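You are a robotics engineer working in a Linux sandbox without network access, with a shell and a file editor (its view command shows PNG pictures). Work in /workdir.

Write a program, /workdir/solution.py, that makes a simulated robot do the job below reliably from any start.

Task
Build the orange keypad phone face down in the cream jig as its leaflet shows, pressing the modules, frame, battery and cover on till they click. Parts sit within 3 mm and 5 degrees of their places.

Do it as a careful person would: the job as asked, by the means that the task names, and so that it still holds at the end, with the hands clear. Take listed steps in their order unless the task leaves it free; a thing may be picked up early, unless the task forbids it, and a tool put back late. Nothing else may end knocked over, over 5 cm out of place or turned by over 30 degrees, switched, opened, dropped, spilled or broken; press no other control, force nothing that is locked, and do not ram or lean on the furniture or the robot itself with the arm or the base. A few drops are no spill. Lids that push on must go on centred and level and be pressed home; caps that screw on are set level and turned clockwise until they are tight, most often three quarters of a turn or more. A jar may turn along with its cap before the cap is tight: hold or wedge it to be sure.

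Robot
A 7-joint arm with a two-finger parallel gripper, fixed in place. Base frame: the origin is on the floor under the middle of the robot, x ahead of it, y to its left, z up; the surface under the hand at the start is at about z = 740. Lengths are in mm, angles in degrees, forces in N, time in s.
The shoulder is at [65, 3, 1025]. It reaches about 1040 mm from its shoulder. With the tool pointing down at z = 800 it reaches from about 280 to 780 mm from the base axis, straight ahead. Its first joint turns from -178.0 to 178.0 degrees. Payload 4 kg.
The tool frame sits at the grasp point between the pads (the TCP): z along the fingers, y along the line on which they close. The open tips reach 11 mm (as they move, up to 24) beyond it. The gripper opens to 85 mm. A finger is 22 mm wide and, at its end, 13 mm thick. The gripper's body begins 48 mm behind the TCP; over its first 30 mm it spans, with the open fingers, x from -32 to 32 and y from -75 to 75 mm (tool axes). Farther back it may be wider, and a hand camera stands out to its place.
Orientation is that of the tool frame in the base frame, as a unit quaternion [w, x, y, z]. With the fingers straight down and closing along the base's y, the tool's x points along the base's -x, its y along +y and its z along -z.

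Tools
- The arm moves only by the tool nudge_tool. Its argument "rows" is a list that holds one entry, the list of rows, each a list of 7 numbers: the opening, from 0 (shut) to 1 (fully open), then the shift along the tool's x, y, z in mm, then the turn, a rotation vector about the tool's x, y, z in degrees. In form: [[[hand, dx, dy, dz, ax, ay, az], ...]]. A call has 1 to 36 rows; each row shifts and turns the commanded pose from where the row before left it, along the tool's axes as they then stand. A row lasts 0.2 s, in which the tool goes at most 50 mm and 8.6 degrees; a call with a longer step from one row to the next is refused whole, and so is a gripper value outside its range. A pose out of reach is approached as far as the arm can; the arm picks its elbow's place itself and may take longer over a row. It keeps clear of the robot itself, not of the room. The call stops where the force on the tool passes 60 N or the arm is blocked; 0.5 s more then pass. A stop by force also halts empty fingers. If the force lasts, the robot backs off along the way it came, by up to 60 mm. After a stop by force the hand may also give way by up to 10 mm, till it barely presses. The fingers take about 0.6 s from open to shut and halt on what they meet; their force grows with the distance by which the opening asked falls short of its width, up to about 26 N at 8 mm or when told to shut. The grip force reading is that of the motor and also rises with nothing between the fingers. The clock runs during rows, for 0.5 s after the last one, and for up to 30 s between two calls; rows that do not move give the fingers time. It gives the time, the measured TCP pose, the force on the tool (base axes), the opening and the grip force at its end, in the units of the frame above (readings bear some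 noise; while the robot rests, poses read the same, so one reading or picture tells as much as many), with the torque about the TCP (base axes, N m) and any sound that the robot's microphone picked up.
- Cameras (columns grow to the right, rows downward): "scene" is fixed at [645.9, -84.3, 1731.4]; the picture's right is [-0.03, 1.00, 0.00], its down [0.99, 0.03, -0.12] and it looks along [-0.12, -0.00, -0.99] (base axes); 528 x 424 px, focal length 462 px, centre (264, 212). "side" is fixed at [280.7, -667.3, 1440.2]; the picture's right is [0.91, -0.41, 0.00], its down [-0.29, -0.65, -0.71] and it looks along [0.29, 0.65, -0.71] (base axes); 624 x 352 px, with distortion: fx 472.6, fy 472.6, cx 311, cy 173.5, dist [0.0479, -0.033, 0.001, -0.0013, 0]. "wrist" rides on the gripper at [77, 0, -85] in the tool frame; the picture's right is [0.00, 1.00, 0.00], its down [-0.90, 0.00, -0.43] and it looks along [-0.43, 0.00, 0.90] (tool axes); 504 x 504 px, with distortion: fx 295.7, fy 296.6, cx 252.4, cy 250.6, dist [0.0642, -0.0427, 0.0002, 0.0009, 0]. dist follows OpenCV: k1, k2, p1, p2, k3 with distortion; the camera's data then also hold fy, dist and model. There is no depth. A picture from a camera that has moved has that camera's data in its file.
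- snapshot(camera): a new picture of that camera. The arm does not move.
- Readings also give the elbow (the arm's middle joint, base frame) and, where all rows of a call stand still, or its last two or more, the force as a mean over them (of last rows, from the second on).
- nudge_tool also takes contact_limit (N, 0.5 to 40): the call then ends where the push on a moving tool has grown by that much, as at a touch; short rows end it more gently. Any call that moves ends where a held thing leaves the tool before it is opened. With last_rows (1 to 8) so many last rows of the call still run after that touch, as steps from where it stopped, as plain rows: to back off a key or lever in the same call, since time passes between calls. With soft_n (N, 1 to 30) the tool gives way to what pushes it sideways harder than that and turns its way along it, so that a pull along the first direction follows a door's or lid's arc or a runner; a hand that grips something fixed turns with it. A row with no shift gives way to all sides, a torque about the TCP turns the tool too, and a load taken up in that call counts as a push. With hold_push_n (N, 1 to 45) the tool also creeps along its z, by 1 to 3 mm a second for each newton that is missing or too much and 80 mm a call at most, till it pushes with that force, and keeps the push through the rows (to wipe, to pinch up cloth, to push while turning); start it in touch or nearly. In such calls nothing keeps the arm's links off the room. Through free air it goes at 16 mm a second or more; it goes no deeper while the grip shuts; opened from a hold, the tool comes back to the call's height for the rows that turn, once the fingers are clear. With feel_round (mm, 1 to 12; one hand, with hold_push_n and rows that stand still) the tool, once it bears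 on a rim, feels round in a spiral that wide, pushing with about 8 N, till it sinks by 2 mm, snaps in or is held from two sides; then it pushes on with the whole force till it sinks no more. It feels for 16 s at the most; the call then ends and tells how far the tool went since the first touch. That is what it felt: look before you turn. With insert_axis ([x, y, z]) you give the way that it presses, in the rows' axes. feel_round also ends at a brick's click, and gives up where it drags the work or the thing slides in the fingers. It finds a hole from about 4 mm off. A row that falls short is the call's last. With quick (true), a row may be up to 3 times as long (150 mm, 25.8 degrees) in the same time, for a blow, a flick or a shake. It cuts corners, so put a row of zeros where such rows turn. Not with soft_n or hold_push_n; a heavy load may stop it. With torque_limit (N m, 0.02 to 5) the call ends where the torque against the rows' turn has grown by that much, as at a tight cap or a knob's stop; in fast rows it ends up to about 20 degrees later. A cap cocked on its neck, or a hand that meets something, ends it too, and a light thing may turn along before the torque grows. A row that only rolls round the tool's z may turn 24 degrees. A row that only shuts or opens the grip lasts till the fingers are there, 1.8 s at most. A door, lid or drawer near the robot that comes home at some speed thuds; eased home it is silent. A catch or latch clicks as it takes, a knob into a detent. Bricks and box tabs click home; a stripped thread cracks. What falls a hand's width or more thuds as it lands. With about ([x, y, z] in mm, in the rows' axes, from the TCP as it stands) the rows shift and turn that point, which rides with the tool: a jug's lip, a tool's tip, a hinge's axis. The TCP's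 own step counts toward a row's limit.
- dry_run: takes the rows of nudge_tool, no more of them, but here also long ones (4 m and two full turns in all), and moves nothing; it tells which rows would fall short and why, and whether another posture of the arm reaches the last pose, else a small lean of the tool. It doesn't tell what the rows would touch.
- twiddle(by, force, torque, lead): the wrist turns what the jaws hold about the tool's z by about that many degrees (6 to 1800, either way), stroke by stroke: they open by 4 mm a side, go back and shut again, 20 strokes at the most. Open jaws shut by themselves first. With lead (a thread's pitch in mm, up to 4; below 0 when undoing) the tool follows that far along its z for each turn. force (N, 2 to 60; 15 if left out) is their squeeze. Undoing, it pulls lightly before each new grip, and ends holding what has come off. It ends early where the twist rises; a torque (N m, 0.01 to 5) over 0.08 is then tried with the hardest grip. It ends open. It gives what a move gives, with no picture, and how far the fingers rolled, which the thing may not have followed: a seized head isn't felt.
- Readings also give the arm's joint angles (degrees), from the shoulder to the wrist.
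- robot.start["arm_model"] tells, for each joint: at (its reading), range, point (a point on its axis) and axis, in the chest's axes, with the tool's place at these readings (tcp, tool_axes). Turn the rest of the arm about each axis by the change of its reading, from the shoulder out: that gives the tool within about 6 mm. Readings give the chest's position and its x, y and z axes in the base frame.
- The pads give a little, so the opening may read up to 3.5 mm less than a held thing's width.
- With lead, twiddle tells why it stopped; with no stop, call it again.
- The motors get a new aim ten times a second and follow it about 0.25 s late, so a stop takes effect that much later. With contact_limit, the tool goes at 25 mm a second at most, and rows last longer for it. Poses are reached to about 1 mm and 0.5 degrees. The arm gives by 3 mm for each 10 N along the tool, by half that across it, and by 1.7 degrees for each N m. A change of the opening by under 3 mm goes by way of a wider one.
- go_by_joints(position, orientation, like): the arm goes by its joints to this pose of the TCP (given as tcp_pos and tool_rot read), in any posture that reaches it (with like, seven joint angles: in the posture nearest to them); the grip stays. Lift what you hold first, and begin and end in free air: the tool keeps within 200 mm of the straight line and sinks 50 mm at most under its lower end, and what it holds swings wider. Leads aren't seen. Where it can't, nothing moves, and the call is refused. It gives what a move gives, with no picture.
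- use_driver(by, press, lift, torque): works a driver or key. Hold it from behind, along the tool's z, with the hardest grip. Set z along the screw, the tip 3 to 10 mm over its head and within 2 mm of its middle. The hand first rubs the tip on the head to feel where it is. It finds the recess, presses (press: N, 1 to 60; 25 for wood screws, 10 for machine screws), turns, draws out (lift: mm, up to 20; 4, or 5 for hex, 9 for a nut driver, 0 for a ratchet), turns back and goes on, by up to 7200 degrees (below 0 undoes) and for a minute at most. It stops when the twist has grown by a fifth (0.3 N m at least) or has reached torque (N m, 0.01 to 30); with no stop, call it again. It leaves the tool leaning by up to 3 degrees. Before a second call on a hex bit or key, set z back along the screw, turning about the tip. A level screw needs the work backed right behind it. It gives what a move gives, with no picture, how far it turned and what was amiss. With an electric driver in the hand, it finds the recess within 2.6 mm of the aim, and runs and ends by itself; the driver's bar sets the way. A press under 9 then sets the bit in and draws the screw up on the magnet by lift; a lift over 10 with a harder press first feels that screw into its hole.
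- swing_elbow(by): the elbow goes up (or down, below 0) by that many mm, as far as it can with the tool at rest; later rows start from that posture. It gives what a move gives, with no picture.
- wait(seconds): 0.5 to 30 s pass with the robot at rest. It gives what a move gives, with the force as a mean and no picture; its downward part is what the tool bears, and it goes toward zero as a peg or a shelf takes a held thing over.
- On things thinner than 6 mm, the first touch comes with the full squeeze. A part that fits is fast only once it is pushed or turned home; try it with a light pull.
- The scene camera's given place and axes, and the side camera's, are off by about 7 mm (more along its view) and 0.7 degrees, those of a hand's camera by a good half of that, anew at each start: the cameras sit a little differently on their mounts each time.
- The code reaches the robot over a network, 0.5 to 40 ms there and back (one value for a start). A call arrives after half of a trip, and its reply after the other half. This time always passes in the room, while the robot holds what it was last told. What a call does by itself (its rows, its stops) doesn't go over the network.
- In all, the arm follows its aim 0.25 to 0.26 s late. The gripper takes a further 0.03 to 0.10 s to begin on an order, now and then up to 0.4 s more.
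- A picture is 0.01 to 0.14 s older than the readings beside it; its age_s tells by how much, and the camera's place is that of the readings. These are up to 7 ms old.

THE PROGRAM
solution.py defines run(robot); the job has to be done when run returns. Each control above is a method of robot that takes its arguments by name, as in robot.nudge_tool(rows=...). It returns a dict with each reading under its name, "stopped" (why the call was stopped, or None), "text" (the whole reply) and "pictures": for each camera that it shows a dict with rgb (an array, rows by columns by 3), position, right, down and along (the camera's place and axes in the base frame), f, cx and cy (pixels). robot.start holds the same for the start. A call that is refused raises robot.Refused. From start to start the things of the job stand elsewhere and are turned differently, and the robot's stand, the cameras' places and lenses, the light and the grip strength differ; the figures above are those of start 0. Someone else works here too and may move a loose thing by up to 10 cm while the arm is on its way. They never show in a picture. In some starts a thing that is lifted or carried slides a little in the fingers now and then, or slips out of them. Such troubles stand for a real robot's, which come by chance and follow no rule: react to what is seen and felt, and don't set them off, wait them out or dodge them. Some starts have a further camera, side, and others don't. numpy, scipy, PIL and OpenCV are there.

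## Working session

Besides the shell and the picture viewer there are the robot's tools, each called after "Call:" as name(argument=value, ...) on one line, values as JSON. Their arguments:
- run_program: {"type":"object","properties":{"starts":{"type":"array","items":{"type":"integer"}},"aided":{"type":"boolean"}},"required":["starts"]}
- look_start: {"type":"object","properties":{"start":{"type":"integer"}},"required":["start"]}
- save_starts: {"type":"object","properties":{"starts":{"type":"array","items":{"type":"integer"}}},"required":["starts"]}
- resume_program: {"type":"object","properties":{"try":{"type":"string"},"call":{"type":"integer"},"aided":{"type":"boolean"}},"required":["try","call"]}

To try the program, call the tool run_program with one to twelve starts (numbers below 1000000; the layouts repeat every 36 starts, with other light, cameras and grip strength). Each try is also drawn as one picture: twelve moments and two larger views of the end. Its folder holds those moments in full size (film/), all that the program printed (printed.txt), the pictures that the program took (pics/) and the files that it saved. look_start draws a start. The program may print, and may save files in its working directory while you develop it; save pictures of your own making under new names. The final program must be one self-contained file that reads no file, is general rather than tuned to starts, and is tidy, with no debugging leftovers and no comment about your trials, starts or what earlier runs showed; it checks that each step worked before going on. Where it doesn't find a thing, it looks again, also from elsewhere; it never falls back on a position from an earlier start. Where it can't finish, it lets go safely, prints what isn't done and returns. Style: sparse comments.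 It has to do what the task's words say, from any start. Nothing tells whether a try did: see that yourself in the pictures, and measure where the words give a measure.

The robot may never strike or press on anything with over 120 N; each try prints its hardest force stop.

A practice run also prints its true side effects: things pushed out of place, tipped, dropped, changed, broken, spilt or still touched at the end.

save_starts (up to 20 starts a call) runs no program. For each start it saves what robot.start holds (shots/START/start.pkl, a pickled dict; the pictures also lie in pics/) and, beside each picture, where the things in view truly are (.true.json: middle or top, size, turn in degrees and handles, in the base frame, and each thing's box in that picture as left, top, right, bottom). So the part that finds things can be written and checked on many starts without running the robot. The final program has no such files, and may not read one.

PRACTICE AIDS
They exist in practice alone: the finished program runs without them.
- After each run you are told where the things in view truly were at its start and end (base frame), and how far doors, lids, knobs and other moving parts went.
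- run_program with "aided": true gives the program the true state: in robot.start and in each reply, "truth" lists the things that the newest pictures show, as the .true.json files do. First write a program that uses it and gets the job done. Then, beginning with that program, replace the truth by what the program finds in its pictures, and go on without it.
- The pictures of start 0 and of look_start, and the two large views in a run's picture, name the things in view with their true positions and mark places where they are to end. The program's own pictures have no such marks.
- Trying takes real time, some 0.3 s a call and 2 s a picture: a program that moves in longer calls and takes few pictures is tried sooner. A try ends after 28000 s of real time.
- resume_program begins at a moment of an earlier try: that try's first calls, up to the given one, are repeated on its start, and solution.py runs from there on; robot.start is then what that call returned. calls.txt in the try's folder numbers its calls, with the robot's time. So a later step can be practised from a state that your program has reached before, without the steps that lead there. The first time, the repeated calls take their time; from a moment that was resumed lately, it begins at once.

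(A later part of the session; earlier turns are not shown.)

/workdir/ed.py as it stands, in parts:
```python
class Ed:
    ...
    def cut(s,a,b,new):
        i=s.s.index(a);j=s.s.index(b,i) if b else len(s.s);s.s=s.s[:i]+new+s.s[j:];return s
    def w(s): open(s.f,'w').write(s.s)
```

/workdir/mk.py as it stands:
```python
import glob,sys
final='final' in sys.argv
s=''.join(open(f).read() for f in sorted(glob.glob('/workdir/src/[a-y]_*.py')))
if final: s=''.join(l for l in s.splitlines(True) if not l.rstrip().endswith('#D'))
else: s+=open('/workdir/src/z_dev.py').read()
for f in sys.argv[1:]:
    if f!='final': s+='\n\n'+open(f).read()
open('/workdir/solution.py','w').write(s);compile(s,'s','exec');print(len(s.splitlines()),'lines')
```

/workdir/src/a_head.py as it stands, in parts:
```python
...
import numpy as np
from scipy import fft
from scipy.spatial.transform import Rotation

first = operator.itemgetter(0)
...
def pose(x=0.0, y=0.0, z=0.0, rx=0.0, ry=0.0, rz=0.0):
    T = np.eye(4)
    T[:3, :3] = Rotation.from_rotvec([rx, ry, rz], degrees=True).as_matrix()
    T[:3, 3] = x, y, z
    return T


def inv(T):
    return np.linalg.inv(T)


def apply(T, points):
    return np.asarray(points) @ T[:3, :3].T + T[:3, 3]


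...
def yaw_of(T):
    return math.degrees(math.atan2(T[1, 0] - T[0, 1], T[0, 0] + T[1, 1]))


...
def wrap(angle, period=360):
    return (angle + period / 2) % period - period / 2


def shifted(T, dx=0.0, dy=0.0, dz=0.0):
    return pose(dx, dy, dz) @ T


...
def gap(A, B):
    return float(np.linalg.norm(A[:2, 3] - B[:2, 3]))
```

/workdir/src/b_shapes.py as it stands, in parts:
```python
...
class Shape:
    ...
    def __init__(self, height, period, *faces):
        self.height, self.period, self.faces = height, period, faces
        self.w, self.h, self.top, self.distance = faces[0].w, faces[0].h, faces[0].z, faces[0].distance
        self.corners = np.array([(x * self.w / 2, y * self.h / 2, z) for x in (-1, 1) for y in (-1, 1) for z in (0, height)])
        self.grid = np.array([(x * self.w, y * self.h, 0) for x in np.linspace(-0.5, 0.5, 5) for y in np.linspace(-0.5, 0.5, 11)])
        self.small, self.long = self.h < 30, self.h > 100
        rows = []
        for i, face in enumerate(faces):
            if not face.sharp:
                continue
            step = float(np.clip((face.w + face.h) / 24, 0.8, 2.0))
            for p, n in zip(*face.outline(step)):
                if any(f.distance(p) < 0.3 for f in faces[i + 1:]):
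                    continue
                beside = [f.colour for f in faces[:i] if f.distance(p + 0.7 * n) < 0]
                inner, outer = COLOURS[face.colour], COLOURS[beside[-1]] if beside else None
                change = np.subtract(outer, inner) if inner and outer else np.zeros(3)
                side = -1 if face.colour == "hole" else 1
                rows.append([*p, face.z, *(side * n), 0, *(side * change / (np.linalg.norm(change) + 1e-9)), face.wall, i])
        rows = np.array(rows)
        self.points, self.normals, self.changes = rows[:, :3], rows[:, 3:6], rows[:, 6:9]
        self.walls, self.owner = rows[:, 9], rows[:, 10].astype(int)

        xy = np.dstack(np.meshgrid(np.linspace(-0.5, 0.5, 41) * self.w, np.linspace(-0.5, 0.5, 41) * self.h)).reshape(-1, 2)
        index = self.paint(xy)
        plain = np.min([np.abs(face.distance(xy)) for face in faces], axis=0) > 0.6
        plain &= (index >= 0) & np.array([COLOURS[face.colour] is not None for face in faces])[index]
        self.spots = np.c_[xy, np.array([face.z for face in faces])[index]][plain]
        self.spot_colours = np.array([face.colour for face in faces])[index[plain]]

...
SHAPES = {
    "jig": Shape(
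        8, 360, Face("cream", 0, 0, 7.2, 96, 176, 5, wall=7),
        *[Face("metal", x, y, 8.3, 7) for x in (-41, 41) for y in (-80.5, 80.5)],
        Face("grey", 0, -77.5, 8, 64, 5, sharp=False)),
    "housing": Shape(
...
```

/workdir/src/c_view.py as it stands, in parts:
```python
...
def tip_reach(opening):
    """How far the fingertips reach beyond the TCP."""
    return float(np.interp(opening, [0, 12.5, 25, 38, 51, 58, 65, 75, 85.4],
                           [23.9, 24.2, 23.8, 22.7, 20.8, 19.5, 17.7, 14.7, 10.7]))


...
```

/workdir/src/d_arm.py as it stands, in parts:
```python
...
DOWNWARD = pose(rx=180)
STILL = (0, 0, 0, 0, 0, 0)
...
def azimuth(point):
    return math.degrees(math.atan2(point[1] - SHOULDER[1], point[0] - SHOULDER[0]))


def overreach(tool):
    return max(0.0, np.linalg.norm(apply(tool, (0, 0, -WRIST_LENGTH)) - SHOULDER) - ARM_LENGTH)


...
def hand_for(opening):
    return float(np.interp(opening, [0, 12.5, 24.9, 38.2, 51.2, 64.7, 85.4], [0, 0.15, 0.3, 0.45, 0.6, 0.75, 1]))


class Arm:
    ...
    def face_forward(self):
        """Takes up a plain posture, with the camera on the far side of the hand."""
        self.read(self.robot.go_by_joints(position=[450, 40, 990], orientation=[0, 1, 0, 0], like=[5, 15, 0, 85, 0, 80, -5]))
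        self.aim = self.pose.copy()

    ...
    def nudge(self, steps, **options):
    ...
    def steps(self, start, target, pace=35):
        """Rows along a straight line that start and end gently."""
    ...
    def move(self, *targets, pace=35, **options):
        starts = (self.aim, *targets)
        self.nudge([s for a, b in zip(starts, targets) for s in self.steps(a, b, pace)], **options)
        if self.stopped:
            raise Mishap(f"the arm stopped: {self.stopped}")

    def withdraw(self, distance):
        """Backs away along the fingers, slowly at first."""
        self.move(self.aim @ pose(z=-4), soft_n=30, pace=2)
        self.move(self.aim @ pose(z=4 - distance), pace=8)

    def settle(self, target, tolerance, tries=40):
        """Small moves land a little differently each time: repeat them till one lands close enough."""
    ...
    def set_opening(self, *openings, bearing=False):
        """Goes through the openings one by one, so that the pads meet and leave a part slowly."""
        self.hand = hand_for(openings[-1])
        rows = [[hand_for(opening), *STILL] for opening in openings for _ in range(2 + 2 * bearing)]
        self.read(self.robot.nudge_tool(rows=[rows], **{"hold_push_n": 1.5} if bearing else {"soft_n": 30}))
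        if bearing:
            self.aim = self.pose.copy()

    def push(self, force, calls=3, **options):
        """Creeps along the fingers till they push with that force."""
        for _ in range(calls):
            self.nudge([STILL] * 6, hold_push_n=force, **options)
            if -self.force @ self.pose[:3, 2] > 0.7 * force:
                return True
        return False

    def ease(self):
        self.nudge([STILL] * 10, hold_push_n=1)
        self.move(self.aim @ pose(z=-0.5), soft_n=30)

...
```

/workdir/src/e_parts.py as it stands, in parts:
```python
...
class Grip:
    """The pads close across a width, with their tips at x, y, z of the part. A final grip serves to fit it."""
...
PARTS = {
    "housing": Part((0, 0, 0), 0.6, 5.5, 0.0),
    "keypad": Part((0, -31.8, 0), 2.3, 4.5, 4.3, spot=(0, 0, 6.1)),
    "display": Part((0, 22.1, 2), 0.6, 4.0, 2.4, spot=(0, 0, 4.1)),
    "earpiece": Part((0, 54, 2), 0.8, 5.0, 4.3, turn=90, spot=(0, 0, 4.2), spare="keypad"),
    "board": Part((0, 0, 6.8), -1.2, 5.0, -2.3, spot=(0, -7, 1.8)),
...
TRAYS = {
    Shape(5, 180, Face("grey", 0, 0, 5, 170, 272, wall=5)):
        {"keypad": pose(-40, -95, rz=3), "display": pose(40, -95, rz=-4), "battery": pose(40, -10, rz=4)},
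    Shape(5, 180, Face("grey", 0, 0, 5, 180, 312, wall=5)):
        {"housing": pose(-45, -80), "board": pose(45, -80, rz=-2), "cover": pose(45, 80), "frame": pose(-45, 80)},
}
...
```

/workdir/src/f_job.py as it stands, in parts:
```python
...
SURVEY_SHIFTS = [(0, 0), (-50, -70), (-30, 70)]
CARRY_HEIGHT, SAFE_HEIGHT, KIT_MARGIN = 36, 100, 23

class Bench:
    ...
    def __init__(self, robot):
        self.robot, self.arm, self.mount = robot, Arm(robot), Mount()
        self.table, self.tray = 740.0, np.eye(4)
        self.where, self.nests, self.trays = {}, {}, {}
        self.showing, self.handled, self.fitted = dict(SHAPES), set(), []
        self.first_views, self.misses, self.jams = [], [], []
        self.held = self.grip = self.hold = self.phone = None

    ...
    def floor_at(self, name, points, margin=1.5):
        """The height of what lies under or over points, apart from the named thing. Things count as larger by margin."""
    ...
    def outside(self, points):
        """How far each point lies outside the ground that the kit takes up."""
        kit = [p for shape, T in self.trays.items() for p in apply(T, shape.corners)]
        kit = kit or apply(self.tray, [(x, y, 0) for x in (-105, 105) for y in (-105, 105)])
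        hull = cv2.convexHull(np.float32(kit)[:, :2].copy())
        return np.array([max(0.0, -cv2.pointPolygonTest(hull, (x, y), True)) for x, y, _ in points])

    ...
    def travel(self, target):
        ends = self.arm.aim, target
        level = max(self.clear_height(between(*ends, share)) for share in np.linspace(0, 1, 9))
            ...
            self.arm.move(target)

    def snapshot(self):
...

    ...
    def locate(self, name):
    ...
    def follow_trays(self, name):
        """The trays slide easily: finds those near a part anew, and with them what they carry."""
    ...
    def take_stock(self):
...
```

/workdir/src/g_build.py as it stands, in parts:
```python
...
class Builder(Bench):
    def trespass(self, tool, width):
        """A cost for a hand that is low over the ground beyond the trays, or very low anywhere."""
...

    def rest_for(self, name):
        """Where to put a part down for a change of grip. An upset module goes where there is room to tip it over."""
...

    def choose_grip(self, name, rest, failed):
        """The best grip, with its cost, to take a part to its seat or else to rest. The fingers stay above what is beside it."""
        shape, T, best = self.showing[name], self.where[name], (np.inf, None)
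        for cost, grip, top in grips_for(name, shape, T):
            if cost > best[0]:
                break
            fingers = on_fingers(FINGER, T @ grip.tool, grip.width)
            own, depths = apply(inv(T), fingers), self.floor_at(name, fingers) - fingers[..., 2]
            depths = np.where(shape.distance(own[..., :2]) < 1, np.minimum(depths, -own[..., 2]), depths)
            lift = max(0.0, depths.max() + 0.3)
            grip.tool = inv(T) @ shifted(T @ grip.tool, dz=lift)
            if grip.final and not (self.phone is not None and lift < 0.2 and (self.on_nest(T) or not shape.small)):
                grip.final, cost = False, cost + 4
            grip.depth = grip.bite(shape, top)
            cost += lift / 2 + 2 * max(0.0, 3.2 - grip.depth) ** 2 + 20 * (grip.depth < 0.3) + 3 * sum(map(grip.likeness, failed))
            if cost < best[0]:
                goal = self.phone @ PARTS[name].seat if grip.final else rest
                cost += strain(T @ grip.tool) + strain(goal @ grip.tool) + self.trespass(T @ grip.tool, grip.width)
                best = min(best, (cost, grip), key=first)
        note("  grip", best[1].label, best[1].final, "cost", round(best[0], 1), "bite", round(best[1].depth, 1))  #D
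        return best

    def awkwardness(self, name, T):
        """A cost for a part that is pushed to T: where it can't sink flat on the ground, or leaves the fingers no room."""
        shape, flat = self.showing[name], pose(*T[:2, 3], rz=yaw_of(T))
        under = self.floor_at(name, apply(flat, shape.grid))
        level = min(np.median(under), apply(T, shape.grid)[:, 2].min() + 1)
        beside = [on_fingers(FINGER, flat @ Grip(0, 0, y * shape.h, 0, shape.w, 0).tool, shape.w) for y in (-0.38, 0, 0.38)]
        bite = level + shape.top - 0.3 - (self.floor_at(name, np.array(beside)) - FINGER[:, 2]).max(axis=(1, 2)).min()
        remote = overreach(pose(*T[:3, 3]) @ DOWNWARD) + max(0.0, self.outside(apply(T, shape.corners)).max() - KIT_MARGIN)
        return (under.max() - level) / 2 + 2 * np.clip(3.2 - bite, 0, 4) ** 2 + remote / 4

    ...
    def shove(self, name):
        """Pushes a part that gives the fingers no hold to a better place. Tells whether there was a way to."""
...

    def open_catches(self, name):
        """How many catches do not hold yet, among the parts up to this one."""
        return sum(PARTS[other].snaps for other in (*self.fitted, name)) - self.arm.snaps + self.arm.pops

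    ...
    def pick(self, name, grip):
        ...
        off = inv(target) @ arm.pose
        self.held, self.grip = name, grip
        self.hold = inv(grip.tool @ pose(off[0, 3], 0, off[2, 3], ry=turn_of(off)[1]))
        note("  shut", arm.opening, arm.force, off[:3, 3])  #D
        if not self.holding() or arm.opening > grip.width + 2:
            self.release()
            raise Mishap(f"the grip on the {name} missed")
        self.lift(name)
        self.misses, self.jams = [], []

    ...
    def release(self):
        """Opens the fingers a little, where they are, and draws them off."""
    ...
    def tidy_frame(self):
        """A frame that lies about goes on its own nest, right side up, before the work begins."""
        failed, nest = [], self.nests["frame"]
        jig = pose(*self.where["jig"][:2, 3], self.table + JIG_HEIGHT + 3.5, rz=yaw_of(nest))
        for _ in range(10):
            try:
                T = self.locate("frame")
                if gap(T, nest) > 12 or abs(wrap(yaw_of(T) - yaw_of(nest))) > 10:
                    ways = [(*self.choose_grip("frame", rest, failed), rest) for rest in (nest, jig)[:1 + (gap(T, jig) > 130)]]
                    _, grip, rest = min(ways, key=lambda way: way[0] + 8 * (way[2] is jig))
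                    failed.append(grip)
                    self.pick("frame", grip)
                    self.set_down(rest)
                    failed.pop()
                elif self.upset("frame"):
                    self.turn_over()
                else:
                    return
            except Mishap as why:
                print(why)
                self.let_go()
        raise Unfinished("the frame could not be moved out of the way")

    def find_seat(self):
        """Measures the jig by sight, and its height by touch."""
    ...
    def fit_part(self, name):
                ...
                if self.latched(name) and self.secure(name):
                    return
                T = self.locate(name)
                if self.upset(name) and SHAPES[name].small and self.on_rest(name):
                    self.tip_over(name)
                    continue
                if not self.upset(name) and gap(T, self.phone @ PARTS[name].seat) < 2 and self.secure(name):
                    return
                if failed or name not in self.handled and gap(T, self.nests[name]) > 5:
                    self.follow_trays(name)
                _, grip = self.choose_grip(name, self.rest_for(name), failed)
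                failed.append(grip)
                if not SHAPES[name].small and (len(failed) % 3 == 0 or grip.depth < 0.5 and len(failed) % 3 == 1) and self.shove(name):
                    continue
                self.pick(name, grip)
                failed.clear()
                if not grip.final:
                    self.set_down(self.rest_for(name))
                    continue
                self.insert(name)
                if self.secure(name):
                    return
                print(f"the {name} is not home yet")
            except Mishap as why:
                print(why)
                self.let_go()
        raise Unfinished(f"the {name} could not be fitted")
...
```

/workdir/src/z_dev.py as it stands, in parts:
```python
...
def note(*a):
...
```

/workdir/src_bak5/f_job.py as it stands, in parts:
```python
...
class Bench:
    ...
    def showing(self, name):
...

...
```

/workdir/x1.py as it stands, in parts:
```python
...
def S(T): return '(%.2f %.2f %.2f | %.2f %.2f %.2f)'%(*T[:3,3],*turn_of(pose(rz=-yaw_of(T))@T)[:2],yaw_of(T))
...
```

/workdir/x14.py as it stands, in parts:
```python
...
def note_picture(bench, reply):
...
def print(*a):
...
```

```bash
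cd /workdir && python - <<'E'
import pickle,numpy as np
d=pickle.load(open('runs/038_start146/066.pkl','rb'));print(repr(d['place'].round(5).tolist()))
open('x15h.py','w').write('PLACE=np.array(%r)\n'%d['place'].round(6).tolist()+'''
def setup(robot):
    b = Builder(robot); b.mount.place = PLACE; b.table = 740.1
    b.tray = pose(644, -140, 752, rz=-83)
    P = dict(keypad=(611.29,-89.65,-81.19), display=(618.94,-169.44,-88.26), battery=(703.41,-160.94,-80.27), cover=(748.78,145.51,-91.17), housing=(591.04,238.22,-90.67), board=(588.55,148.87,-93.37), speaker=(685.65,-82.65,-83), lamp=(784.52,-164.46,-83), camera=(779.46,-113.48,-77.6), earpiece=(743.54,-61.47,-77.2), buzzer=(793.54,-55.86,-87), frame=(751.5,235.2,-91.4))
    b.nests = {n: pose(x, y, 752.1, rz=a) for n, (x, y, a) in P.items()}; b.where = dict(b.nests)
    b.trays = dict(zip(TRAYS, (pose(710.54,-119.5,740.1,rz=-84.23), pose(669.86,192.17,740.1,rz=-91.48))))
    b.where["jig"] = pose(665.21, 34.84, 740.1, rz=-90.02); b.phone = b.where["jig"] @ pose(z=8)
    b.fitted = ["housing", "keypad", "display", "earpiece"]; b.handled = {*b.fitted, "board", "frame"}
    for n in b.fitted: b.where[n] = b.phone @ PARTS[n].seat
    b.where["board"] = pose(594, 108, 746, rz=-88)
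    def truth(tag, name="main board"):
        r = robot.snapshot(camera="wrist"); note_picture(b, r)
        t = [t for t in r["truth"] if t["name"] == name]
        note(tag, t and (t[0]["centre"], t[0]["yaw"], t[0]["tilt"], t[0]["foot_top_z"]), "open", b.arm.opening, b.arm.reply["grasp_force"])
    return b, b.arm, truth
''')
E
cat x15h.py > x15.py; cat >> x15.py <<'E'
def run(robot):
    b, arm, truth = setup(robot)
    T = b.locate("board")
    def st(tag):
        note("  ", tag, "in part", S(inv(T) @ arm.pose @ pose(z=tip_reach(arm.opening)) @ DOWNWARD), "open", arm.opening, arm.reply["grasp_force"], arm.force, arm.reply["torque"])
    for roll in (-3, -1.5):
        grip = Grip(0, -5.5, 26.6, 1.2 - math.radians(19.75 * abs(roll)), 39.5, 0, roll); grip.depth = 1
        target = T @ grip.tool
        arm.hand = hand_for(39.5 + 3.3)
        b.travel(target @ pose(z=-9)); arm.settle(target @ pose(z=-4), (0.5, 0.5, 1)); st("above")
        arm.push(3); st("push"); truth("T")
        for o in (0.1, -3.1):
            arm.hand = hand_for(39.5 + o)
            arm.nudge([STILL] * 4, hold_push_n=3); st("close")
            arm.push(3, calls=1); st("push")
        truth("T")
        arm.set_opening(arm.opening + 0); 
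        arm.move(shifted(arm.aim, dz=4), pace=1.5); st("lift"); truth("T")
        arm.move(shifted(arm.aim, dz=-3), pace=1.5)
        arm.set_opening(39.5, 43); arm.withdraw(15)
        T = b.locate("board")
    # drag
    arm.hand = 0.0
    spot = apply(T, (-12, -18, 1.2))
    b.travel(pose(*spot, rz=0) @ pose(z=tip_reach(0) + 10) @ DOWNWARD)
    arm.push(3, calls=4); st("drag0"); truth("T")
    for k in range(4):
        arm.nudge(arm.steps(arm.aim, shifted(arm.aim, dy=10), pace=0.7), hold_push_n=3); st("drag"); truth("T")
    arm.withdraw(15); truth("T")
E
python mk.py x15.py
```

```text
[[-0.00475, -0.90595, -0.4233, 77.34196], [0.99998, -0.00249, -0.00588, 2.57135], [0.00427, -0.42332, 0.90594, -86.38493], [0.0, 0.0, 0.0, 1.0]]
1658 lines
```

Call:
resume_program(try="038_start146", call=462, aided=true)

```text
start 146: the program ran to its end; ended at 917 s after 83 calls; force stops 0; side effects: none; picture: runs/039_start146/film.png
truly, at the start (base frame, mm): front housing middle [591.0, 239.0, 757.0], turned -91.0 degrees; rubber keypad middle [611.0, -90.0, 755.0], turned -81.0 degrees; display module middle [619.0, -169.0, 754.0], turned -88.0 degrees; earpiece middle [744.0, -61.0, 754.0], turned -79.0 degrees; main board middle [588.0, 149.0, 754.0], turned -93.0 degrees; round loudspeaker middle [686.0, -82.0, 755.0], turned -84.0 degrees; camera block middle [779.0, -113.0, 756.0], turned -78.0 degrees; torch lamp middle [784.0, -165.0, 756.0], turned -84.0 degrees; buzzer motor middle [794.0, -56.0, 755.0], turned -89.0 degrees; middle frame middle [759.0, 268.0, 757.0], turned -1.0 degrees; block battery middle [704.0, -161.0, 757.0], turned -80.0 degrees; battery cover middle [748.0, 145.0, 754.0], turned -91.0 degrees; port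 bung middle [571.0, 439.0, 757.0], turned -87.0 degrees; push button middle [605.0, 405.0, 757.0], turned -90.0 degrees
truly, at the end (base frame, mm): front housing middle [665.0, 35.0, 753.0], turned -90.0 degrees; rubber keypad middle [633.0, 34.0, 751.0], turned -90.0 degrees; display module middle [642.0, -117.0, 751.0], turned -86.0 degrees; earpiece middle [612.0, -99.0, 754.0], turned -84.0 degrees; main board middle [665.0, 34.0, 756.0], turned -89.0 degrees; round loudspeaker middle [692.0, -110.0, 748.0], turned 107.0 degrees; camera block middle [781.0, -111.0, 756.0], turned -78.0 degrees; torch lamp middle [786.0, -162.0, 756.0], turned -84.0 degrees; buzzer motor middle [780.0, -13.0, 743.0], turned 107.0 degrees; middle frame middle [748.0, 236.0, 756.0], turned -91.0 degrees; block battery middle [705.0, -159.0, 757.0], turned -80.0 degrees; battery cover middle [748.0, 145.0, 754.0], turned -91.0 degrees; shell board middle [669.0, 192.0, 746.0], turned -91.0 degrees; module board middle [711.0, -118.0, 746.0], turned -84.0 degrees; push button middle [605.0, 405.0, 757.0], turned -90.0 degrees; power bank sleeve middle [785.0, 395.0, 781.0], turned -87.0 degrees
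```

```bash
cd /workdir && cat > x15h.py <<'E'
def setup(robot):
    b = Builder(robot); arm = b.arm
    arm.face_forward(); b.take_stock(); b.tidy_frame(); b.find_seat()
    def truth(tag, name="main board"):
        r = robot.snapshot(camera="wrist"); note_picture(b, r)
        t = [t for t in r["truth"] if t["name"] == name]
        note(tag, t and (t[0]["centre"], t[0]["yaw"], t[0]["tilt"], t[0]["foot_top_z"]), "open", b.arm.opening, b.arm.reply["grasp_force"])
    return b, b.arm, truth
def lay(b, name, dx, side=76.5, turn=0):
    """drop beside the jig"""
    arm = b.arm
    b.locate(name); b.pick(name, b.choose_grip(name, b.rest_for(name), [])[1])
    J = b.where["jig"]
    goal = pose(*apply(J, (-side, apply(inv(J), b.nests[name][:3, 3])[1] + dx, 0))[:2], b.table + 15, rz=yaw_of(J) + turn)
    b.travel(goal @ inv(b.hold)); b.release()
E
cat x15h.py > x15.py; cat >> x15.py <<'E'
def run(robot):
    b, arm, truth = setup(robot)
    lay(b, "board", 6)
    T = b.locate("board")
    def st(tag):
        note("  ", tag, "in part", S(inv(T) @ arm.pose @ pose(z=tip_reach(arm.opening)) @ DOWNWARD), "open", arm.opening, arm.reply["grasp_force"], arm.force, arm.reply["torque"])
    for roll in (-3, -1.5, 0):
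      try:
        grip = Grip(0, -5.5, 26.6, 1.2 - math.radians(19.75 * abs(roll)), 39.5, 0, roll); grip.depth = 1
        target = T @ grip.tool
        arm.hand = hand_for(39.5 + 3.3)
        b.travel(target @ pose(z=-9)); arm.settle(target @ pose(z=-4), (0.5, 0.5, 1)); st("above")
        arm.push(3); st("push"); truth("T")
        for o in (0.1, -3.1):
            arm.hand = hand_for(39.5 + o)
            arm.nudge([STILL] * 4, hold_push_n=3); st("close")
            arm.push(3, calls=1); st("push")
        truth("T")
        arm.move(shifted(arm.aim, dz=4), pace=1.5); st("lift"); truth("T")
        arm.move(shifted(arm.aim, dz=-3), pace=1.5)
      except Mishap as e: note(e)
      arm.set_opening(39.5, 43); arm.withdraw(15)
      T = b.locate("board")
    # drag
    arm.hand = 0.0
    spot = apply(T, (-8, -18, 1.2))
    b.travel(pose(*spot, rz=0) @ pose(z=tip_reach(0) + 10) @ DOWNWARD)
    arm.push(3, calls=4); st("drag0"); truth("T")
    for k in range(4):
        arm.nudge(arm.steps(arm.aim, shifted(arm.aim, dy=10), pace=0.7), hold_push_n=3); st("drag"); truth("T")
    arm.withdraw(15); truth("T")
E
python mk.py x15.py
```

```text
1658 lines
```

Call:
run_program(starts=[146], aided=true)

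```text
start 146: the program ran to its end; ended at 388 s after 220 calls; force stops 0; side effects: none; picture: runs/040_start146/film.png
truly, at the start (base frame, mm): front housing middle [591.0, 239.0, 757.0], turned -91.0 degrees; rubber keypad middle [611.0, -90.0, 755.0], turned -81.0 degrees; display module middle [619.0, -169.0, 754.0], turned -88.0 degrees; earpiece middle [744.0, -61.0, 754.0], turned -79.0 degrees; main board middle [588.0, 149.0, 754.0], turned -93.0 degrees; round loudspeaker middle [686.0, -82.0, 755.0], turned -84.0 degrees; camera block middle [779.0, -113.0, 756.0], turned -78.0 degrees; torch lamp middle [784.0, -165.0, 756.0], turned -84.0 degrees; buzzer motor middle [794.0, -56.0, 755.0], turned -89.0 degrees; middle frame middle [759.0, 268.0, 757.0], turned -1.0 degrees; block battery middle [704.0, -161.0, 757.0], turned -80.0 degrees; battery cover middle [748.0, 145.0, 754.0], turned -91.0 degrees; port bung middle [571.0, 439.0, 757.0], turned -87.0 degrees; push button middle [605.0, 405.0, 757.0], turned -90.0 degrees
truly, at the end (base frame, mm): front housing middle [591.0, 239.0, 757.0], turned -91.0 degrees; rubber keypad middle [611.0, -90.0, 755.0], turned -81.0 degrees; display module middle [619.0, -169.0, 754.0], turned -88.0 degrees; earpiece middle [744.0, -61.0, 754.0], turned -79.0 degrees; main board middle [593.0, 144.0, 754.0], turned -90.0 degrees; round loudspeaker middle [686.0, -82.0, 755.0], turned -84.0 degrees; camera block middle [779.0, -113.0, 756.0], turned -78.0 degrees; torch lamp middle [784.0, -165.0, 756.0], turned -84.0 degrees; buzzer motor middle [794.0, -56.0, 755.0], turned -89.0 degrees; middle frame middle [753.0, 237.0, 755.0], turned -91.0 degrees; block battery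 middle [704.0, -161.0, 757.0], turned -80.0 degrees; battery cover middle [748.0, 145.0, 754.0], turned -91.0 degrees; shell board middle [669.0, 192.0, 746.0], turned -91.0 degrees; push button middle [605.0, 405.0, 757.0], turned -90.0 degrees; port bung middle [571.0, 439.0, 757.0], turned -87.0 degrees; charge display middle [639.0, 443.0, 757.0], turned -94.0 degrees
the arm stopped: stopped in row 3: the held thing left the tool; the commanded pose is now the measured one
```

```bash
cd /workdir; awk '/touch/,0' runs/040_start146/log.txt | grep -v "stereo\|measured" | cut -c1-190
```

```text
  97 p021   touch 0.1
 105 p023   located board False (588.38 149.06 752.10 | 0.0 0.0 -93.06)
 105 p023   grip (0, 0.0, 0.0, -1.2, 50.6, 0.0, 0.0) True cost 2.0 bite 2.2
 108 p024   before (0.04 0.27 0.00 | 0.0 0.0 -0.05) 0.79
 120 p024   shut 51.1 [ 0.07 -0.12 -0.06] [-0.04 -0.47  0.26]
 132 p026   located board False (594.15 110.12 746.48 | 0.4 15.4 -90.32)
 138 p026    above in part (-5.99 26.45 4.56 | -3.4 0.2 90.07) open 42.5 0.0 [-0.7  2.3  1.3] [0.01, 0.0, -0.01]
 139 p026    push in part (-5.77 26.79 4.51 | -3.4 0.1 90.20) open 42.5 0.1 [-1.05  1.1   2.86] [-0.07, 0.02, -0.03]
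 140 p027 T ([594.0, 109.0, 748.0], -91.0, 15, [740.0, 756.0]) open 42.5 0.1
 141 p027    close in part (-5.47 26.79 2.18 | -3.0 0.3 90.06) open 39.3 0.1 [0.3  1.38 1.95] [-0.03, -0.06, 0.06]
 142 p027    push in part (-5.56 26.69 1.94 | -3.1 0.3 90.06) open 39.3 0.0 [0.51 1.09 3.11] [-0.07, 0.01, 0.04]
 143 p027    close in part (-5.23 26.59 1.64 | -3.1 0.3 90.06) open 36.9 0.9 [0.35 1.24 3.18] [-0.04, 0.0, 0.02]
 144 p027    push in part (-5.14 26.59 1.67 | -3.1 0.3 90.06) open 36.9 1.2 [0.24 0.69 3.05] [-0.03, -0.05, 0.01]
 145 p028 T ([594.0, 109.0, 748.0], -91.0, 15, [740.0, 756.0]) open 36.9 1.2
 146 p028    lift in part (-5.70 26.21 4.05 | -3.1 0.3 90.06) open 36.3 0.1 [0.5 1.3 0. ] [-0.01, 0.0, -0.01]
 147 p029 T ([594.0, 109.0, 748.0], -90.0, 15, [740.0, 756.0]) open 36.3 0.1
 157 p031   located board False (593.41 109.69 746.64 | 0.5 15.3 -90.06)
 163 p031    above in part (-5.80 26.77 5.93 | -1.4 0.1 90.16) open 43.2 0.0 [0.5 2.  1.2] [0.03, -0.01, -0.04]
 164 p031    push in part (-5.51 26.87 5.85 | -1.5 0.1 90.16) open 43.6 0.1 [-0.85  0.98  3.01] [-0.08, 0.05, -0.05]
 165 p032 T ([593.0, 109.0, 748.0], -90.0, 15, [740.0, 756.0]) open 43.6 0.1
 166 p032    close in part (-5.26 27.31 4.51 | -1.6 0.0 90.06) open 39.1 0.0 [-0.38  0.97  3.04] [-0.02, 0.03, -0.05]
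 167 p032    push in part (-5.57 27.41 4.12 | -1.6 0.0 90.06) open 39.1 0.0 [-0.22  0.92  3.19] [-0.09, 0.04, -0.01]
 168 p032    close in part (-5.18 27.23 1.85 | -1.7 -0.1 90.19) open 36.5 0.5 [-0.16  0.12  2.33] [-0.08, 0.04, -0.03]
 169 p032    push in part (-5.18 27.18 1.85 | -1.7 0.0 90.18) open 36.5 0.5 [ 0.43 -0.95  2.93] [-0.09, 0.02, -0.02]
 170 p033 T ([593.0, 109.0, 748.0], -90.0, 15, [740.0, 756.0]) open 36.5 0.5
 171 p033    lift in part (-5.89 27.31 4.45 | -1.7 0.0 90.18) open 36.5 0.0 [-0.4  0.5  0.7] [0.02, 0.05, -0.01]
 172 p034 T ([593.0, 109.0, 748.0], -90.0, 15, [740.0, 756.0]) open 36.5 0.0
 182 p036   located board False (593.62 110.14 746.58 | 0.4 15.3 -90.12)
 186 p036    above in part (-5.72 26.07 6.45 | 0.4 0.1 89.88) open 42.6 0.1 [0.6 1.8 0.4] [0.05, 0.01, -0.03]
 187 p036    push in part (-5.38 26.21 6.11 | 0.3 -0.1 89.78) open 42.6 0.1 [-0.59  1.37  2.64] [-0.08, 0.03, -0.04]
 188 p037 T ([594.0, 109.0, 748.0], -90.0, 15, [740.0, 756.0]) open 42.6 0.1
 189 p037    close in part (-6.13 26.44 4.00 | 0.2 0.1 90.00) open 39.6 0.0 [0.32 1.28 2.32] [-0.04, 0.01, 0.0]
 190 p037    push in part (-6.17 26.44 3.79 | 0.2 0.1 90.00) open 39.6 0.1 [-0.06  0.7   3.45] [-0.05, 0.01, 0.0]
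 191 p037    close in part (-4.87 26.64 2.66 | 0.1 0.1 90.00) open 36.9 0.2 [-0.44 -0.28  2.95] [-0.04, 0.04, -0.01]
 192 p037    push in part (-5.24 26.64 2.87 | 0.1 0.1 90.00) open 36.9 0.1 [-0.02  0.07  2.89] [0.01, 0.01, 0.02]
 193 p038 T ([594.0, 109.0, 748.0], -90.0, 15, [740.0, 756.0]) open 36.9 0.1
 194 p038    lift in part (-5.36 26.36 5.03 | 0.2 0.1 90.00) open 36.9 0.1 [-0.1 -0.5  0.1] [0.02, -0.01, 0.01]
 195 p039 T ([594.0, 109.0, 748.0], -90.0, 15, [740.0, 756.0]) open 36.9 0.1
 205 p041   located board False (593.61 110.08 746.32 | -0.0 15.3 -90.16)
 208 p041    drag0 in part (-8.28 -17.73 3.51 | -15.1 0.2 90.02) open 0.1 23.9 [0.3  0.34 3.12] [0.05, 0.03, 0.01]
 209 p042 T ([594.0, 109.0, 748.0], -90.0, 15, [740.0, 756.0]) open 0.1 23.9
 210 p042    drag in part (-18.20 -18.26 2.97 | -15.3 0.2 90.02) open 0.1 19.2 [-0.2 -0.6  3.3] [-0.01, 0.04, 0.0]
 211 p043 T ([593.0, 117.0, 753.0], -90.0, 1, [751.0, 756.0]) open 0.1 19.2
 212 p043    drag in part (-28.32 -18.14 0.20 | -15.3 0.1 90.03) open 0.1 19.3 [ 0.6 -0.7  3.6] [-0.05, -0.03, 0.01]
 213 p044 T ([594.0, 127.0, 754.0], -90.0, 0, [752.0, 755.0]) open 0.1 19.3
 214 p044    drag in part (-37.46 -18.66 -2.40 | -15.3 0.1 90.03) open 0.1 18.9 [ 0.  -1.1  2.5] [-0.04, -0.04, 0.02]
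 215 p045 T ([593.0, 136.0, 754.0], -90.0, 0, [752.0, 755.0]) open 0.1 18.9
 216 p045    drag in part (-46.77 -18.49 -4.74 | -15.3 0.1 90.03) open 0.1 19.5 [ 0.  -0.5  2.6] [-0.05, -0.02, 0.01]
 217 p046 T ([594.0, 144.0, 754.0], -90.0, 0, [752.0, 755.0]) open 0.1 19.5
 220 p047 T ([593.0, 144.0, 754.0], -90.0, 0, [752.0, 755.0]) open 0.1 23.4
```

```bash
cd /workdir && cp -r src src_bak9 && cat ed.py && cat > t.py <<'E'
from ed import Ed
Ed('a_head.py').r("from scipy import fft\n","from scipy import fft\nfrom scipy.optimize import linprog\n").w()
Ed('b_shapes.py').r("for x in np.linspace(-0.5, 0.5, 5) for y in np.linspace(-0.5, 0.5, 11)])","for x in np.linspace(-0.5, 0.5, 17) for y in np.linspace(-0.5, 0.5, 17)])").w()
Ed('f_job.py').r("self.first_views, self.misses, self.jams = [], [], []","self.first_views, self.misses, self.dragged = [], [], []").w()
e=Ed('g_build.py')
e.r('''    def choose_grip(self, name, rest, failed):
        """The best grip, with its cost, to take a part to its seat or else to rest. The fingers stay above what is beside it."""
        shape, T, best = self.showing[name], self.where[name], (np.inf, None)
''','''    def choose_grip(self, name, T, rest, failed=()):
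        """The best grip, with its cost, to take a part from T to its seat or to rest. The fingers stay above what is beside it."""
        shape, best = self.showing[name], (np.inf, None)
''')
e.r('''        note("  grip", best[1].label, best[1].final, "cost", round(best[0], 1), "bite", round(best[1].depth, 1))  #D
''','')
e.cut("    def awkwardness(self","    def open_catches(self",'''    def resting(self, name, T):
        """How a part would lie at the place and turn of T: with its middle as low as the ground allows."""
        grid, flat = self.showing[name].grid, pose(*T[:3, 3], rz=yaw_of(T))
        ground = self.floor_at(name, apply(flat, grid), 0) - T[2, 3]
        rise, *slopes = linprog((1, 0, 0), -np.c_[np.ones(len(grid)), grid[:, :2]], -ground, bounds=(None, None)).x
        across, along = np.degrees(np.arctan(slopes))
        return flat @ pose(z=rise, rx=along, ry=-across)

    def drags(self, name):
        """The ways to drag a part along its axes, as (cost, tool, shift). Most of the cost is that of the grip afterwards."""
        T = self.where[name]
        body = apply(T, self.showing[name].grid)
        for turn in (0, 90, 180, 270):
            way = pose(rz=yaw_of(T) + turn)[:3, 0]
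            spot = apply(T, PARTS[name].spot or (0, 0, 2)) + 8 * way
            heading = azimuth(spot) + wrap(yaw_of(T) - azimuth(spot), 90)
            tool = pose(*spot, rz=heading) @ pose(z=tip_reach(0)) @ DOWNWARD
            front, short = body[body @ way > (body @ way).max() - 2], np.inf
            toll = 6 + 4 * sum(way @ other > 0.9 for other in self.dragged) + self.trespass(tool, 0)
            for distance in range(5, 110, 5):
                shift = distance * way
                front[:, 2] = np.minimum(front[:, 2], self.floor_at(name, body + shift - 5 * way).max())
                blocked = (self.floor_at(name, front + shift, -2) - front[:, 2]).max() > 1.5
                before, after = self.outside([T[:3, 3], T[:3, 3] + shift + BRINK * way])
                if blocked or after > before or overreach(tool) or overreach(shifted(tool, *shift)):
                    break
                cost = self.choose_grip(name, self.resting(name, shifted(T, *shift)), self.rest_for(name))[0]
                yield toll + distance / 25 + (cost + max(cost, short)) / 2, tool, shift
                short = cost

    def drag(self, name, worth):
        """Drags a part that gives a poor hold to a better place, under the shut fingers. Tells whether that was worth it."""
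        arm = self.arm
        cost, tool, shift = min(self.drags(name), key=first, default=(np.inf, None, None))
        note("  drag?", shift, round(cost, 1), round(worth, 1))  #D
        if cost > worth:
            return False
        self.handled.add(name)
        self.dragged.append(shift / np.linalg.norm(shift))
        arm.hand = 0.0
        self.travel(shifted(tool, dz=14))
        arm.push(3, calls=4)
        start = arm.pose
        arm.nudge(arm.steps(arm.aim, shifted(arm.aim, *1.1 * shift), pace=1), hold_push_n=3)
        self.where[name] = shifted(self.where[name], *(arm.pose - start)[:2, 3])
        note("  dragged", round(gap(arm.pose, start), 1), arm.force, arm.stopped)  #D
        arm.ease()
        arm.withdraw(20)
        return True

''')
e.r("self.misses, self.jams = [], []","self.misses, self.dragged = [], []")
e.r('''ways = [(*self.choose_grip("frame", rest, failed), rest)''','''ways = [(*self.choose_grip("frame", T, rest, failed), rest)''')
e.r('''                if failed or name not in self.handled and gap(T, self.nests[name]) > 5:
                    self.follow_trays(name)
                _, grip = self.choose_grip(name, self.rest_for(name), failed)
                failed.append(grip)
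                if not SHAPES[name].small and (len(failed) % 3 == 0 or grip.depth < 0.5 and len(failed) % 3 == 1) and self.shove(name):
                    continue
                self.pick(name, grip)
''','''                if failed or name not in self.handled and gap(T, self.nests[name]) > 5:
                    self.follow_trays(name)
                cost, grip = self.choose_grip(name, T, self.rest_for(name), failed)
                note("  grip", grip.label, grip.final, "cost", round(cost, 1), "bite", round(grip.depth, 1))  #D
                worth = cost + 2 * len(failed)
                if not SHAPES[name].small and worth > 10 and self.drag(name, worth):
                    failed.clear()
                    continue
                failed.append(grip)
                self.pick(name, grip)
''')
e.w()
Ed('f_job.py').w()
Ed('e_parts.py').w()
E
python t.py; sed -i 's/^CARRY_HEIGHT, SAFE_HEIGHT, KIT_MARGIN = 36, 100, 23/CARRY_HEIGHT, SAFE_HEIGHT, KIT_MARGIN, BRINK = 36, 100, 23, 38/' src/f_job.py; python mk.py; cat t11.py | head -50
```

```text
class Ed:
    def __init__(s,f): s.f='/workdir/src/'+f;s.s=open(s.f).read()
    def r(s,a,b):
        assert s.s.count(a)==1,(s.s.count(a),a)
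        s.s=s.s.replace(a,b);return s
    def cut(s,a,b,new):
        i=s.s.index(a);j=s.s.index(b,i) if b else len(s.s);s.s=s.s[:i]+new+s.s[j:];return s
    def w(s): open(s.f,'w').write(s.s)
1605 lines
from dev import *
b=Builder.__new__(Builder);b.table=740.;b.tray=pose(550,-250,rz=-91);b.showing=dict(SHAPES);b.fitted=['housing','keypad'];b.handled=set();b.jams=[]
trays=list(TRAYS);b.trays={trays[0]:pose(567.3,-136,740,rz=-76.8),trays[1]:pose(608.8,227.6,740,rz=-80.5)}
b.nests={n:shifted(b.trays[s]@p,dz=12) for s,d in TRAYS.items() for n,p in d.items()}
for n,p in dict(earpiece=(-55,40,5),speaker=(-40,-20,0),camera=(0,70,6),lamp=(52,70,0),buzzer=(-55,90,-5)).items(): b.nests[n]=b.trays[trays[0]]@pose(p[0],p[1],12,rz=p[2])
b.where=dict(b.nests);b.where['frame']=shifted(b.nests['frame'],dz=-4.5);b.where['jig']=pose(565,35.3,740,rz=-90);b.phone=shifted(b.where['jig'],dz=8)
for n in PARTS:
    t0=time.time();b.choose_grip(n,True,[]);print(n,round(time.time()-t0,2))
def P(x,y,z,rx,ry,rz): return pose(x,y,z,rz=rz)@pose(rx=rx,ry=ry)
def test(n,T):
    print('==',n,S(T));b.where[n]=T;F=[]
    for k in range(3):
        t0=time.time();F.append(b.choose_grip(n,True,F))
    t1=time.time();W=sorted(b.shoves(n),key=first)
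    print('  t',round(t1-t0,1),round(time.time()-t1,1),'now',round(b.awkwardness(n,T),1))
    for c,tool,sh in W[:2]: print('   shove',round(c,1),S(tool@pose(z=tip_reach(0))@DOWNWARD),sh)
test('housing',P(571,102,744,0,-8.5,-82))
for n in ('housing','keypad','display','earpiece'): b.where[n]=b.phone@PARTS[n].seat
test('board',P(561.85,90.56,747.76,-.6,-16.7,-81.73))
test('board',P(571.2,98.3,745.6,-1.4,-9.1,-80.33))
test('board',pose(725,45,740,rz=-90))
for n in PARTS: b.where[n]=b.phone@PARTS[n].seat
test('cover',P(571,102,744,0,-8.5,-82))
test('cover',P(575,87,753.5,0,-28,-90))
```

```bash
cd /workdir && cat > t11.py <<'E'
from dev import *
def P(x,y,z,rx,ry,rz): return pose(x,y,z,rz=rz)@pose(rx=rx,ry=ry)
def scene(ta,tb,jig):
    b=Builder.__new__(Builder);b.table=740.;b.tray=pose(550,-250,rz=-91);b.showing=dict(SHAPES);b.fitted=['housing','keypad'];b.handled=set();b.dragged=[]
    trays=list(TRAYS);b.trays={trays[0]:ta,trays[1]:tb}
    b.nests={n:shifted(b.trays[s]@p,dz=12) for s,d in TRAYS.items() for n,p in d.items()}
    for n,p in dict(earpiece=(-55,40,5),speaker=(-40,-20,0),camera=(0,70,6),lamp=(52,70,0),buzzer=(-55,90,-5)).items(): b.nests[n]=b.trays[trays[0]]@pose(p[0],p[1],12,rz=p[2])
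    b.where=dict(b.nests);b.where['frame']=shifted(b.nests['frame'],dz=-4.5);b.where['jig']=jig;b.phone=shifted(jig,dz=8)
    return b
def test(n,T):
    print('==',n,S(T),'resting',S(b.resting(n,T)));b.where[n]=T
    c,g=b.choose_grip(n,T,b.rest_for(n));print('  grip',g.label,round(c,1),round(g.depth,1))
    t1=time.time();W=sorted(b.drags(n),key=first)
    print('  t',round(time.time()-t1,1),len(W))
    seen=[]
    for c,tool,sh in W:
        w=sh/np.linalg.norm(sh)
        if any(w@o>.9 for o in seen): continue
        seen.append(w);R=b.resting(n,shifted(T,*sh));g=b.choose_grip(n,R,b.rest_for(n))[1]
        print('   drag',round(c,1),sh,S(R),g.label,round(g.depth,1))
def upto(k):
    for n in list(PARTS)[:k]: b.where[n]=b.phone@PARTS[n].seat
b=scene(pose(710.5,-119.5,740,rz=-84.2),pose(669.9,192.2,740,rz=-91.5),pose(665.2,34.8,740,rz=-90));upto(4)
test('board',P(594.7,108.3,746.4,.4,14.4,-88.2))
upto(11)
test('cover',P(700,105,745,0,10,-90))
b=scene(pose(567.3,-136,740,rz=-76.8),pose(608.8,227.6,740,rz=-80.5),pose(565,35.3,740,rz=-90))
test('housing',P(571,102,744,0,-8.5,-82))
upto(4)
test('board',P(561.85,90.56,747.76,-.6,-16.7,-81.73))
test('board',P(571.2,98.3,745.6,-1.4,-9.1,-80.33))
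test('board',pose(725,45,740,rz=-90))
upto(11)
test('cover',P(571,102,744,0,-8.5,-82))
test('cover',P(575,87,753.5,0,-28,-90))
E
python t11.py
```

```text
== board (594.70 108.30 746.40 | 0.4 14.4 -88.20) resting (594.70 108.30 749.76 | 0.0 5.8 -88.20)
  grip (0, -5.5, 26.6, 0.2, 39.5, 0.0, -3.0) 17.4 1.0
  t 7.0 36
   drag 9.8 [-1.41 44.98  0.  ] (593.29 153.28 752.00 | 0.0 0.0 -88.20) (0, 0.0, 0.0, -1.2, 50.6, 0.0, 0.0) 2.2
   drag 14.9 [19.99  0.63  0.  ] (614.69 108.93 749.42 | -3.3 8.8 -88.20) (0, 0.0, -54.0, -1.2, 50.6, -4.0, 0.0) 3.0
   drag 15.4 [-24.99  -0.79   0.  ] (569.71 107.51 748.98 | 4.8 6.8 -88.20) (0, 0.0, -38.0, -1.2, 50.6, -5.0, 0.0) 3.0
== cover (700.00 105.00 745.00 | 0.0 10.0 -90.00) resting (700.00 105.00 749.94 | 0.0 5.6 -90.00)
  grip (0, 0.0, 54.0, 0.8, 56.0, 0.0, 0.0) 51.5 0.0
  t 0.0 0
== housing (571.00 102.00 744.00 | 0.0 -8.5 -82.00) resting (571.00 102.00 746.32 | -0.4 -2.6 -82.00)
  grip (90, 0.0, -59.9, 0.3, 8.2, -8.0, 0.0) 10.0 2.8
  t 1.5 25
   drag 10.5 [9.9  1.39 0.  ] (580.90 103.39 746.26 | -0.4 -2.6 -82.00) (0, 0.0, 0.0, 0.6, 56.0, 0.0, 0.0) 3.6
   drag 13.8 [  2.09 -14.85  -0.  ] (573.09 87.15 746.87 | -1.1 -11.5 -82.00) (0, 0.0, 0.0, 0.6, 56.0, 0.0, 0.0) 3.0
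   drag inf [-4.95 -0.7   0.  ] (566.05 101.30 747.44 | -1.9 -3.9 -82.00) (0, 0.0, 0.0, 0.6, 56.0, 0.0, 0.0) 3.6
== board (561.85 90.56 747.76 | -0.6 -16.7 -81.73) resting (561.85 90.56 746.76 | -1.3 -12.0 -81.73)
  grip (0, 5.5, 26.6, 0.2, 39.5, 0.0, 3.0) 14.0 1.4
  t 11.0 44
   drag 16.8 [-64.32  -9.35   0.  ] (497.53 81.21 747.76 | -1.6 -13.6 -81.73) (0, 0.0, -38.0, -4.3, 50.6, 2.0, 7.0) 3.0
   drag 18.3 [ 1.44 -9.9  -0.  ] (563.29 80.66 748.17 | -2.0 -13.6 -81.73) (0, 0.0, -54.0, -1.2, 50.6, 2.0, 0.0) 2.2
   drag 18.6 [103.91  15.1    0.  ] (665.76 105.66 744.27 | -1.0 -7.2 -81.73) (0, 0.0, 0.0, -4.3, 50.6, 1.0, 7.0) 2.4
   drag 23.4 [-1.44  9.9   0.  ] (560.41 100.46 745.75 | -2.2 -7.8 -81.73) (0, 0.0, 26.6, 1.2, 28.4, 0.0, 0.0) 1.2
== board (571.20 98.30 745.60 | -1.4 -9.1 -80.33) resting (571.20 98.30 744.98 | -1.3 -8.1 -80.33)
  grip (0, 5.5, 26.6, 0.2, 39.5, 0.0, 3.0) 14.0 1.4
  t 12.0 43
   drag 18.8 [-88.72 -15.12   0.  ] (482.48 83.18 747.20 | 0.0 -12.8 -80.33) (0, 0.0, -38.0, -6.9, 50.6, 0.0, 13.0) 3.0
   drag 22.8 [69.01 11.76  0.  ] (640.21 110.06 744.04 | -1.0 -6.8 -80.33) (0, 5.5, 26.6, 0.2, 39.5, 0.0, 3.0) 1.4
   drag inf [-0.84  4.93  0.  ] (570.36 103.23 744.52 | -1.1 -7.6 -80.33) (0, 0.0, 26.6, 1.2, 28.4, 0.0, 0.0) 1.4
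== board (725.00 45.00 740.00 | 0.0 0.0 -90.00) resting (725.00 45.00 740.00 | 0.0 0.0 -90.00)
  grip (0, 0.0, 0.0, -1.2, 50.6, 0.0, 0.0) 16.3 0.8
  t 2.8 27
   drag 16.4 [-15.   0.   0.] (710.00 45.00 743.60 | -3.5 0.0 -90.00) (0, 0.0, 0.0, -1.2, 50.6, 0.0, 0.0) 2.2
   drag 22.7 [  0. -10.  -0.] (725.00 35.00 740.00 | 0.0 0.0 -90.00) (0, 0.0, 0.0, -1.2, 50.6, 0.0, 0.0) 0.8
   drag 22.7 [-0. 10.  0.] (725.00 55.00 740.00 | 0.0 0.0 -90.00) (0, 0.0, 0.0, -1.2, 50.6, 0.0, 0.0) 0.8
== cover (571.00 102.00 744.00 | 0.0 -8.5 -82.00) resting (571.00 102.00 746.32 | -0.4 -2.6 -82.00)
  grip (0, 0.0, 38.0, 0.8, 56.0, 0.0, 0.0) 49.6 0.0
  t 5.4 22
   drag 14.6 [9.9  1.39 0.  ] (580.90 103.39 746.26 | -0.4 -2.6 -82.00) (0, 0.0, 54.0, 0.8, 56.0, 0.0, 0.0) 2.4
   drag inf [-4.95 -0.7   0.  ] (566.05 101.30 747.44 | -1.9 -3.9 -82.00) (0, 0.0, 54.0, 0.8, 56.0, 2.0, 0.0) 1.6
== cover (575.00 87.00 753.50 | 0.0 -28.0 -90.00) resting (575.00 87.00 753.44 | 0.0 -25.6 -90.00)
  grip (0, 0.0, 0.0, 0.8, 56.0, 0.0, 0.0) 47.5 0.0
  t 4.0 45
   drag 8.7 [-35.   0.   0.] (540.00 87.00 755.77 | 0.0 -21.0 -90.00) (0, 0.0, 20.0, 0.8, 56.0, 0.0, 0.0) 2.8
   drag 11.0 [105.   0.   0.] (680.00 87.00 753.44 | -11.9 0.0 -90.00) (0, 0.0, 0.0, 0.8, 56.0, 0.0, 0.0) 2.8
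   drag 59.1 [-0. 10.  0.] (575.00 97.00 746.47 | 0.0 -3.0 -90.00) (0, 0.0, 0.0, 0.8, 56.0, 0.0, 0.0) 0.0
   drag inf [ 0. -5. -0.] (575.00 82.00 754.40 | 0.0 -27.2 -90.00) (0, 0.0, 0.0, 0.8, 56.0, 12.0, 0.0) 0.6
```

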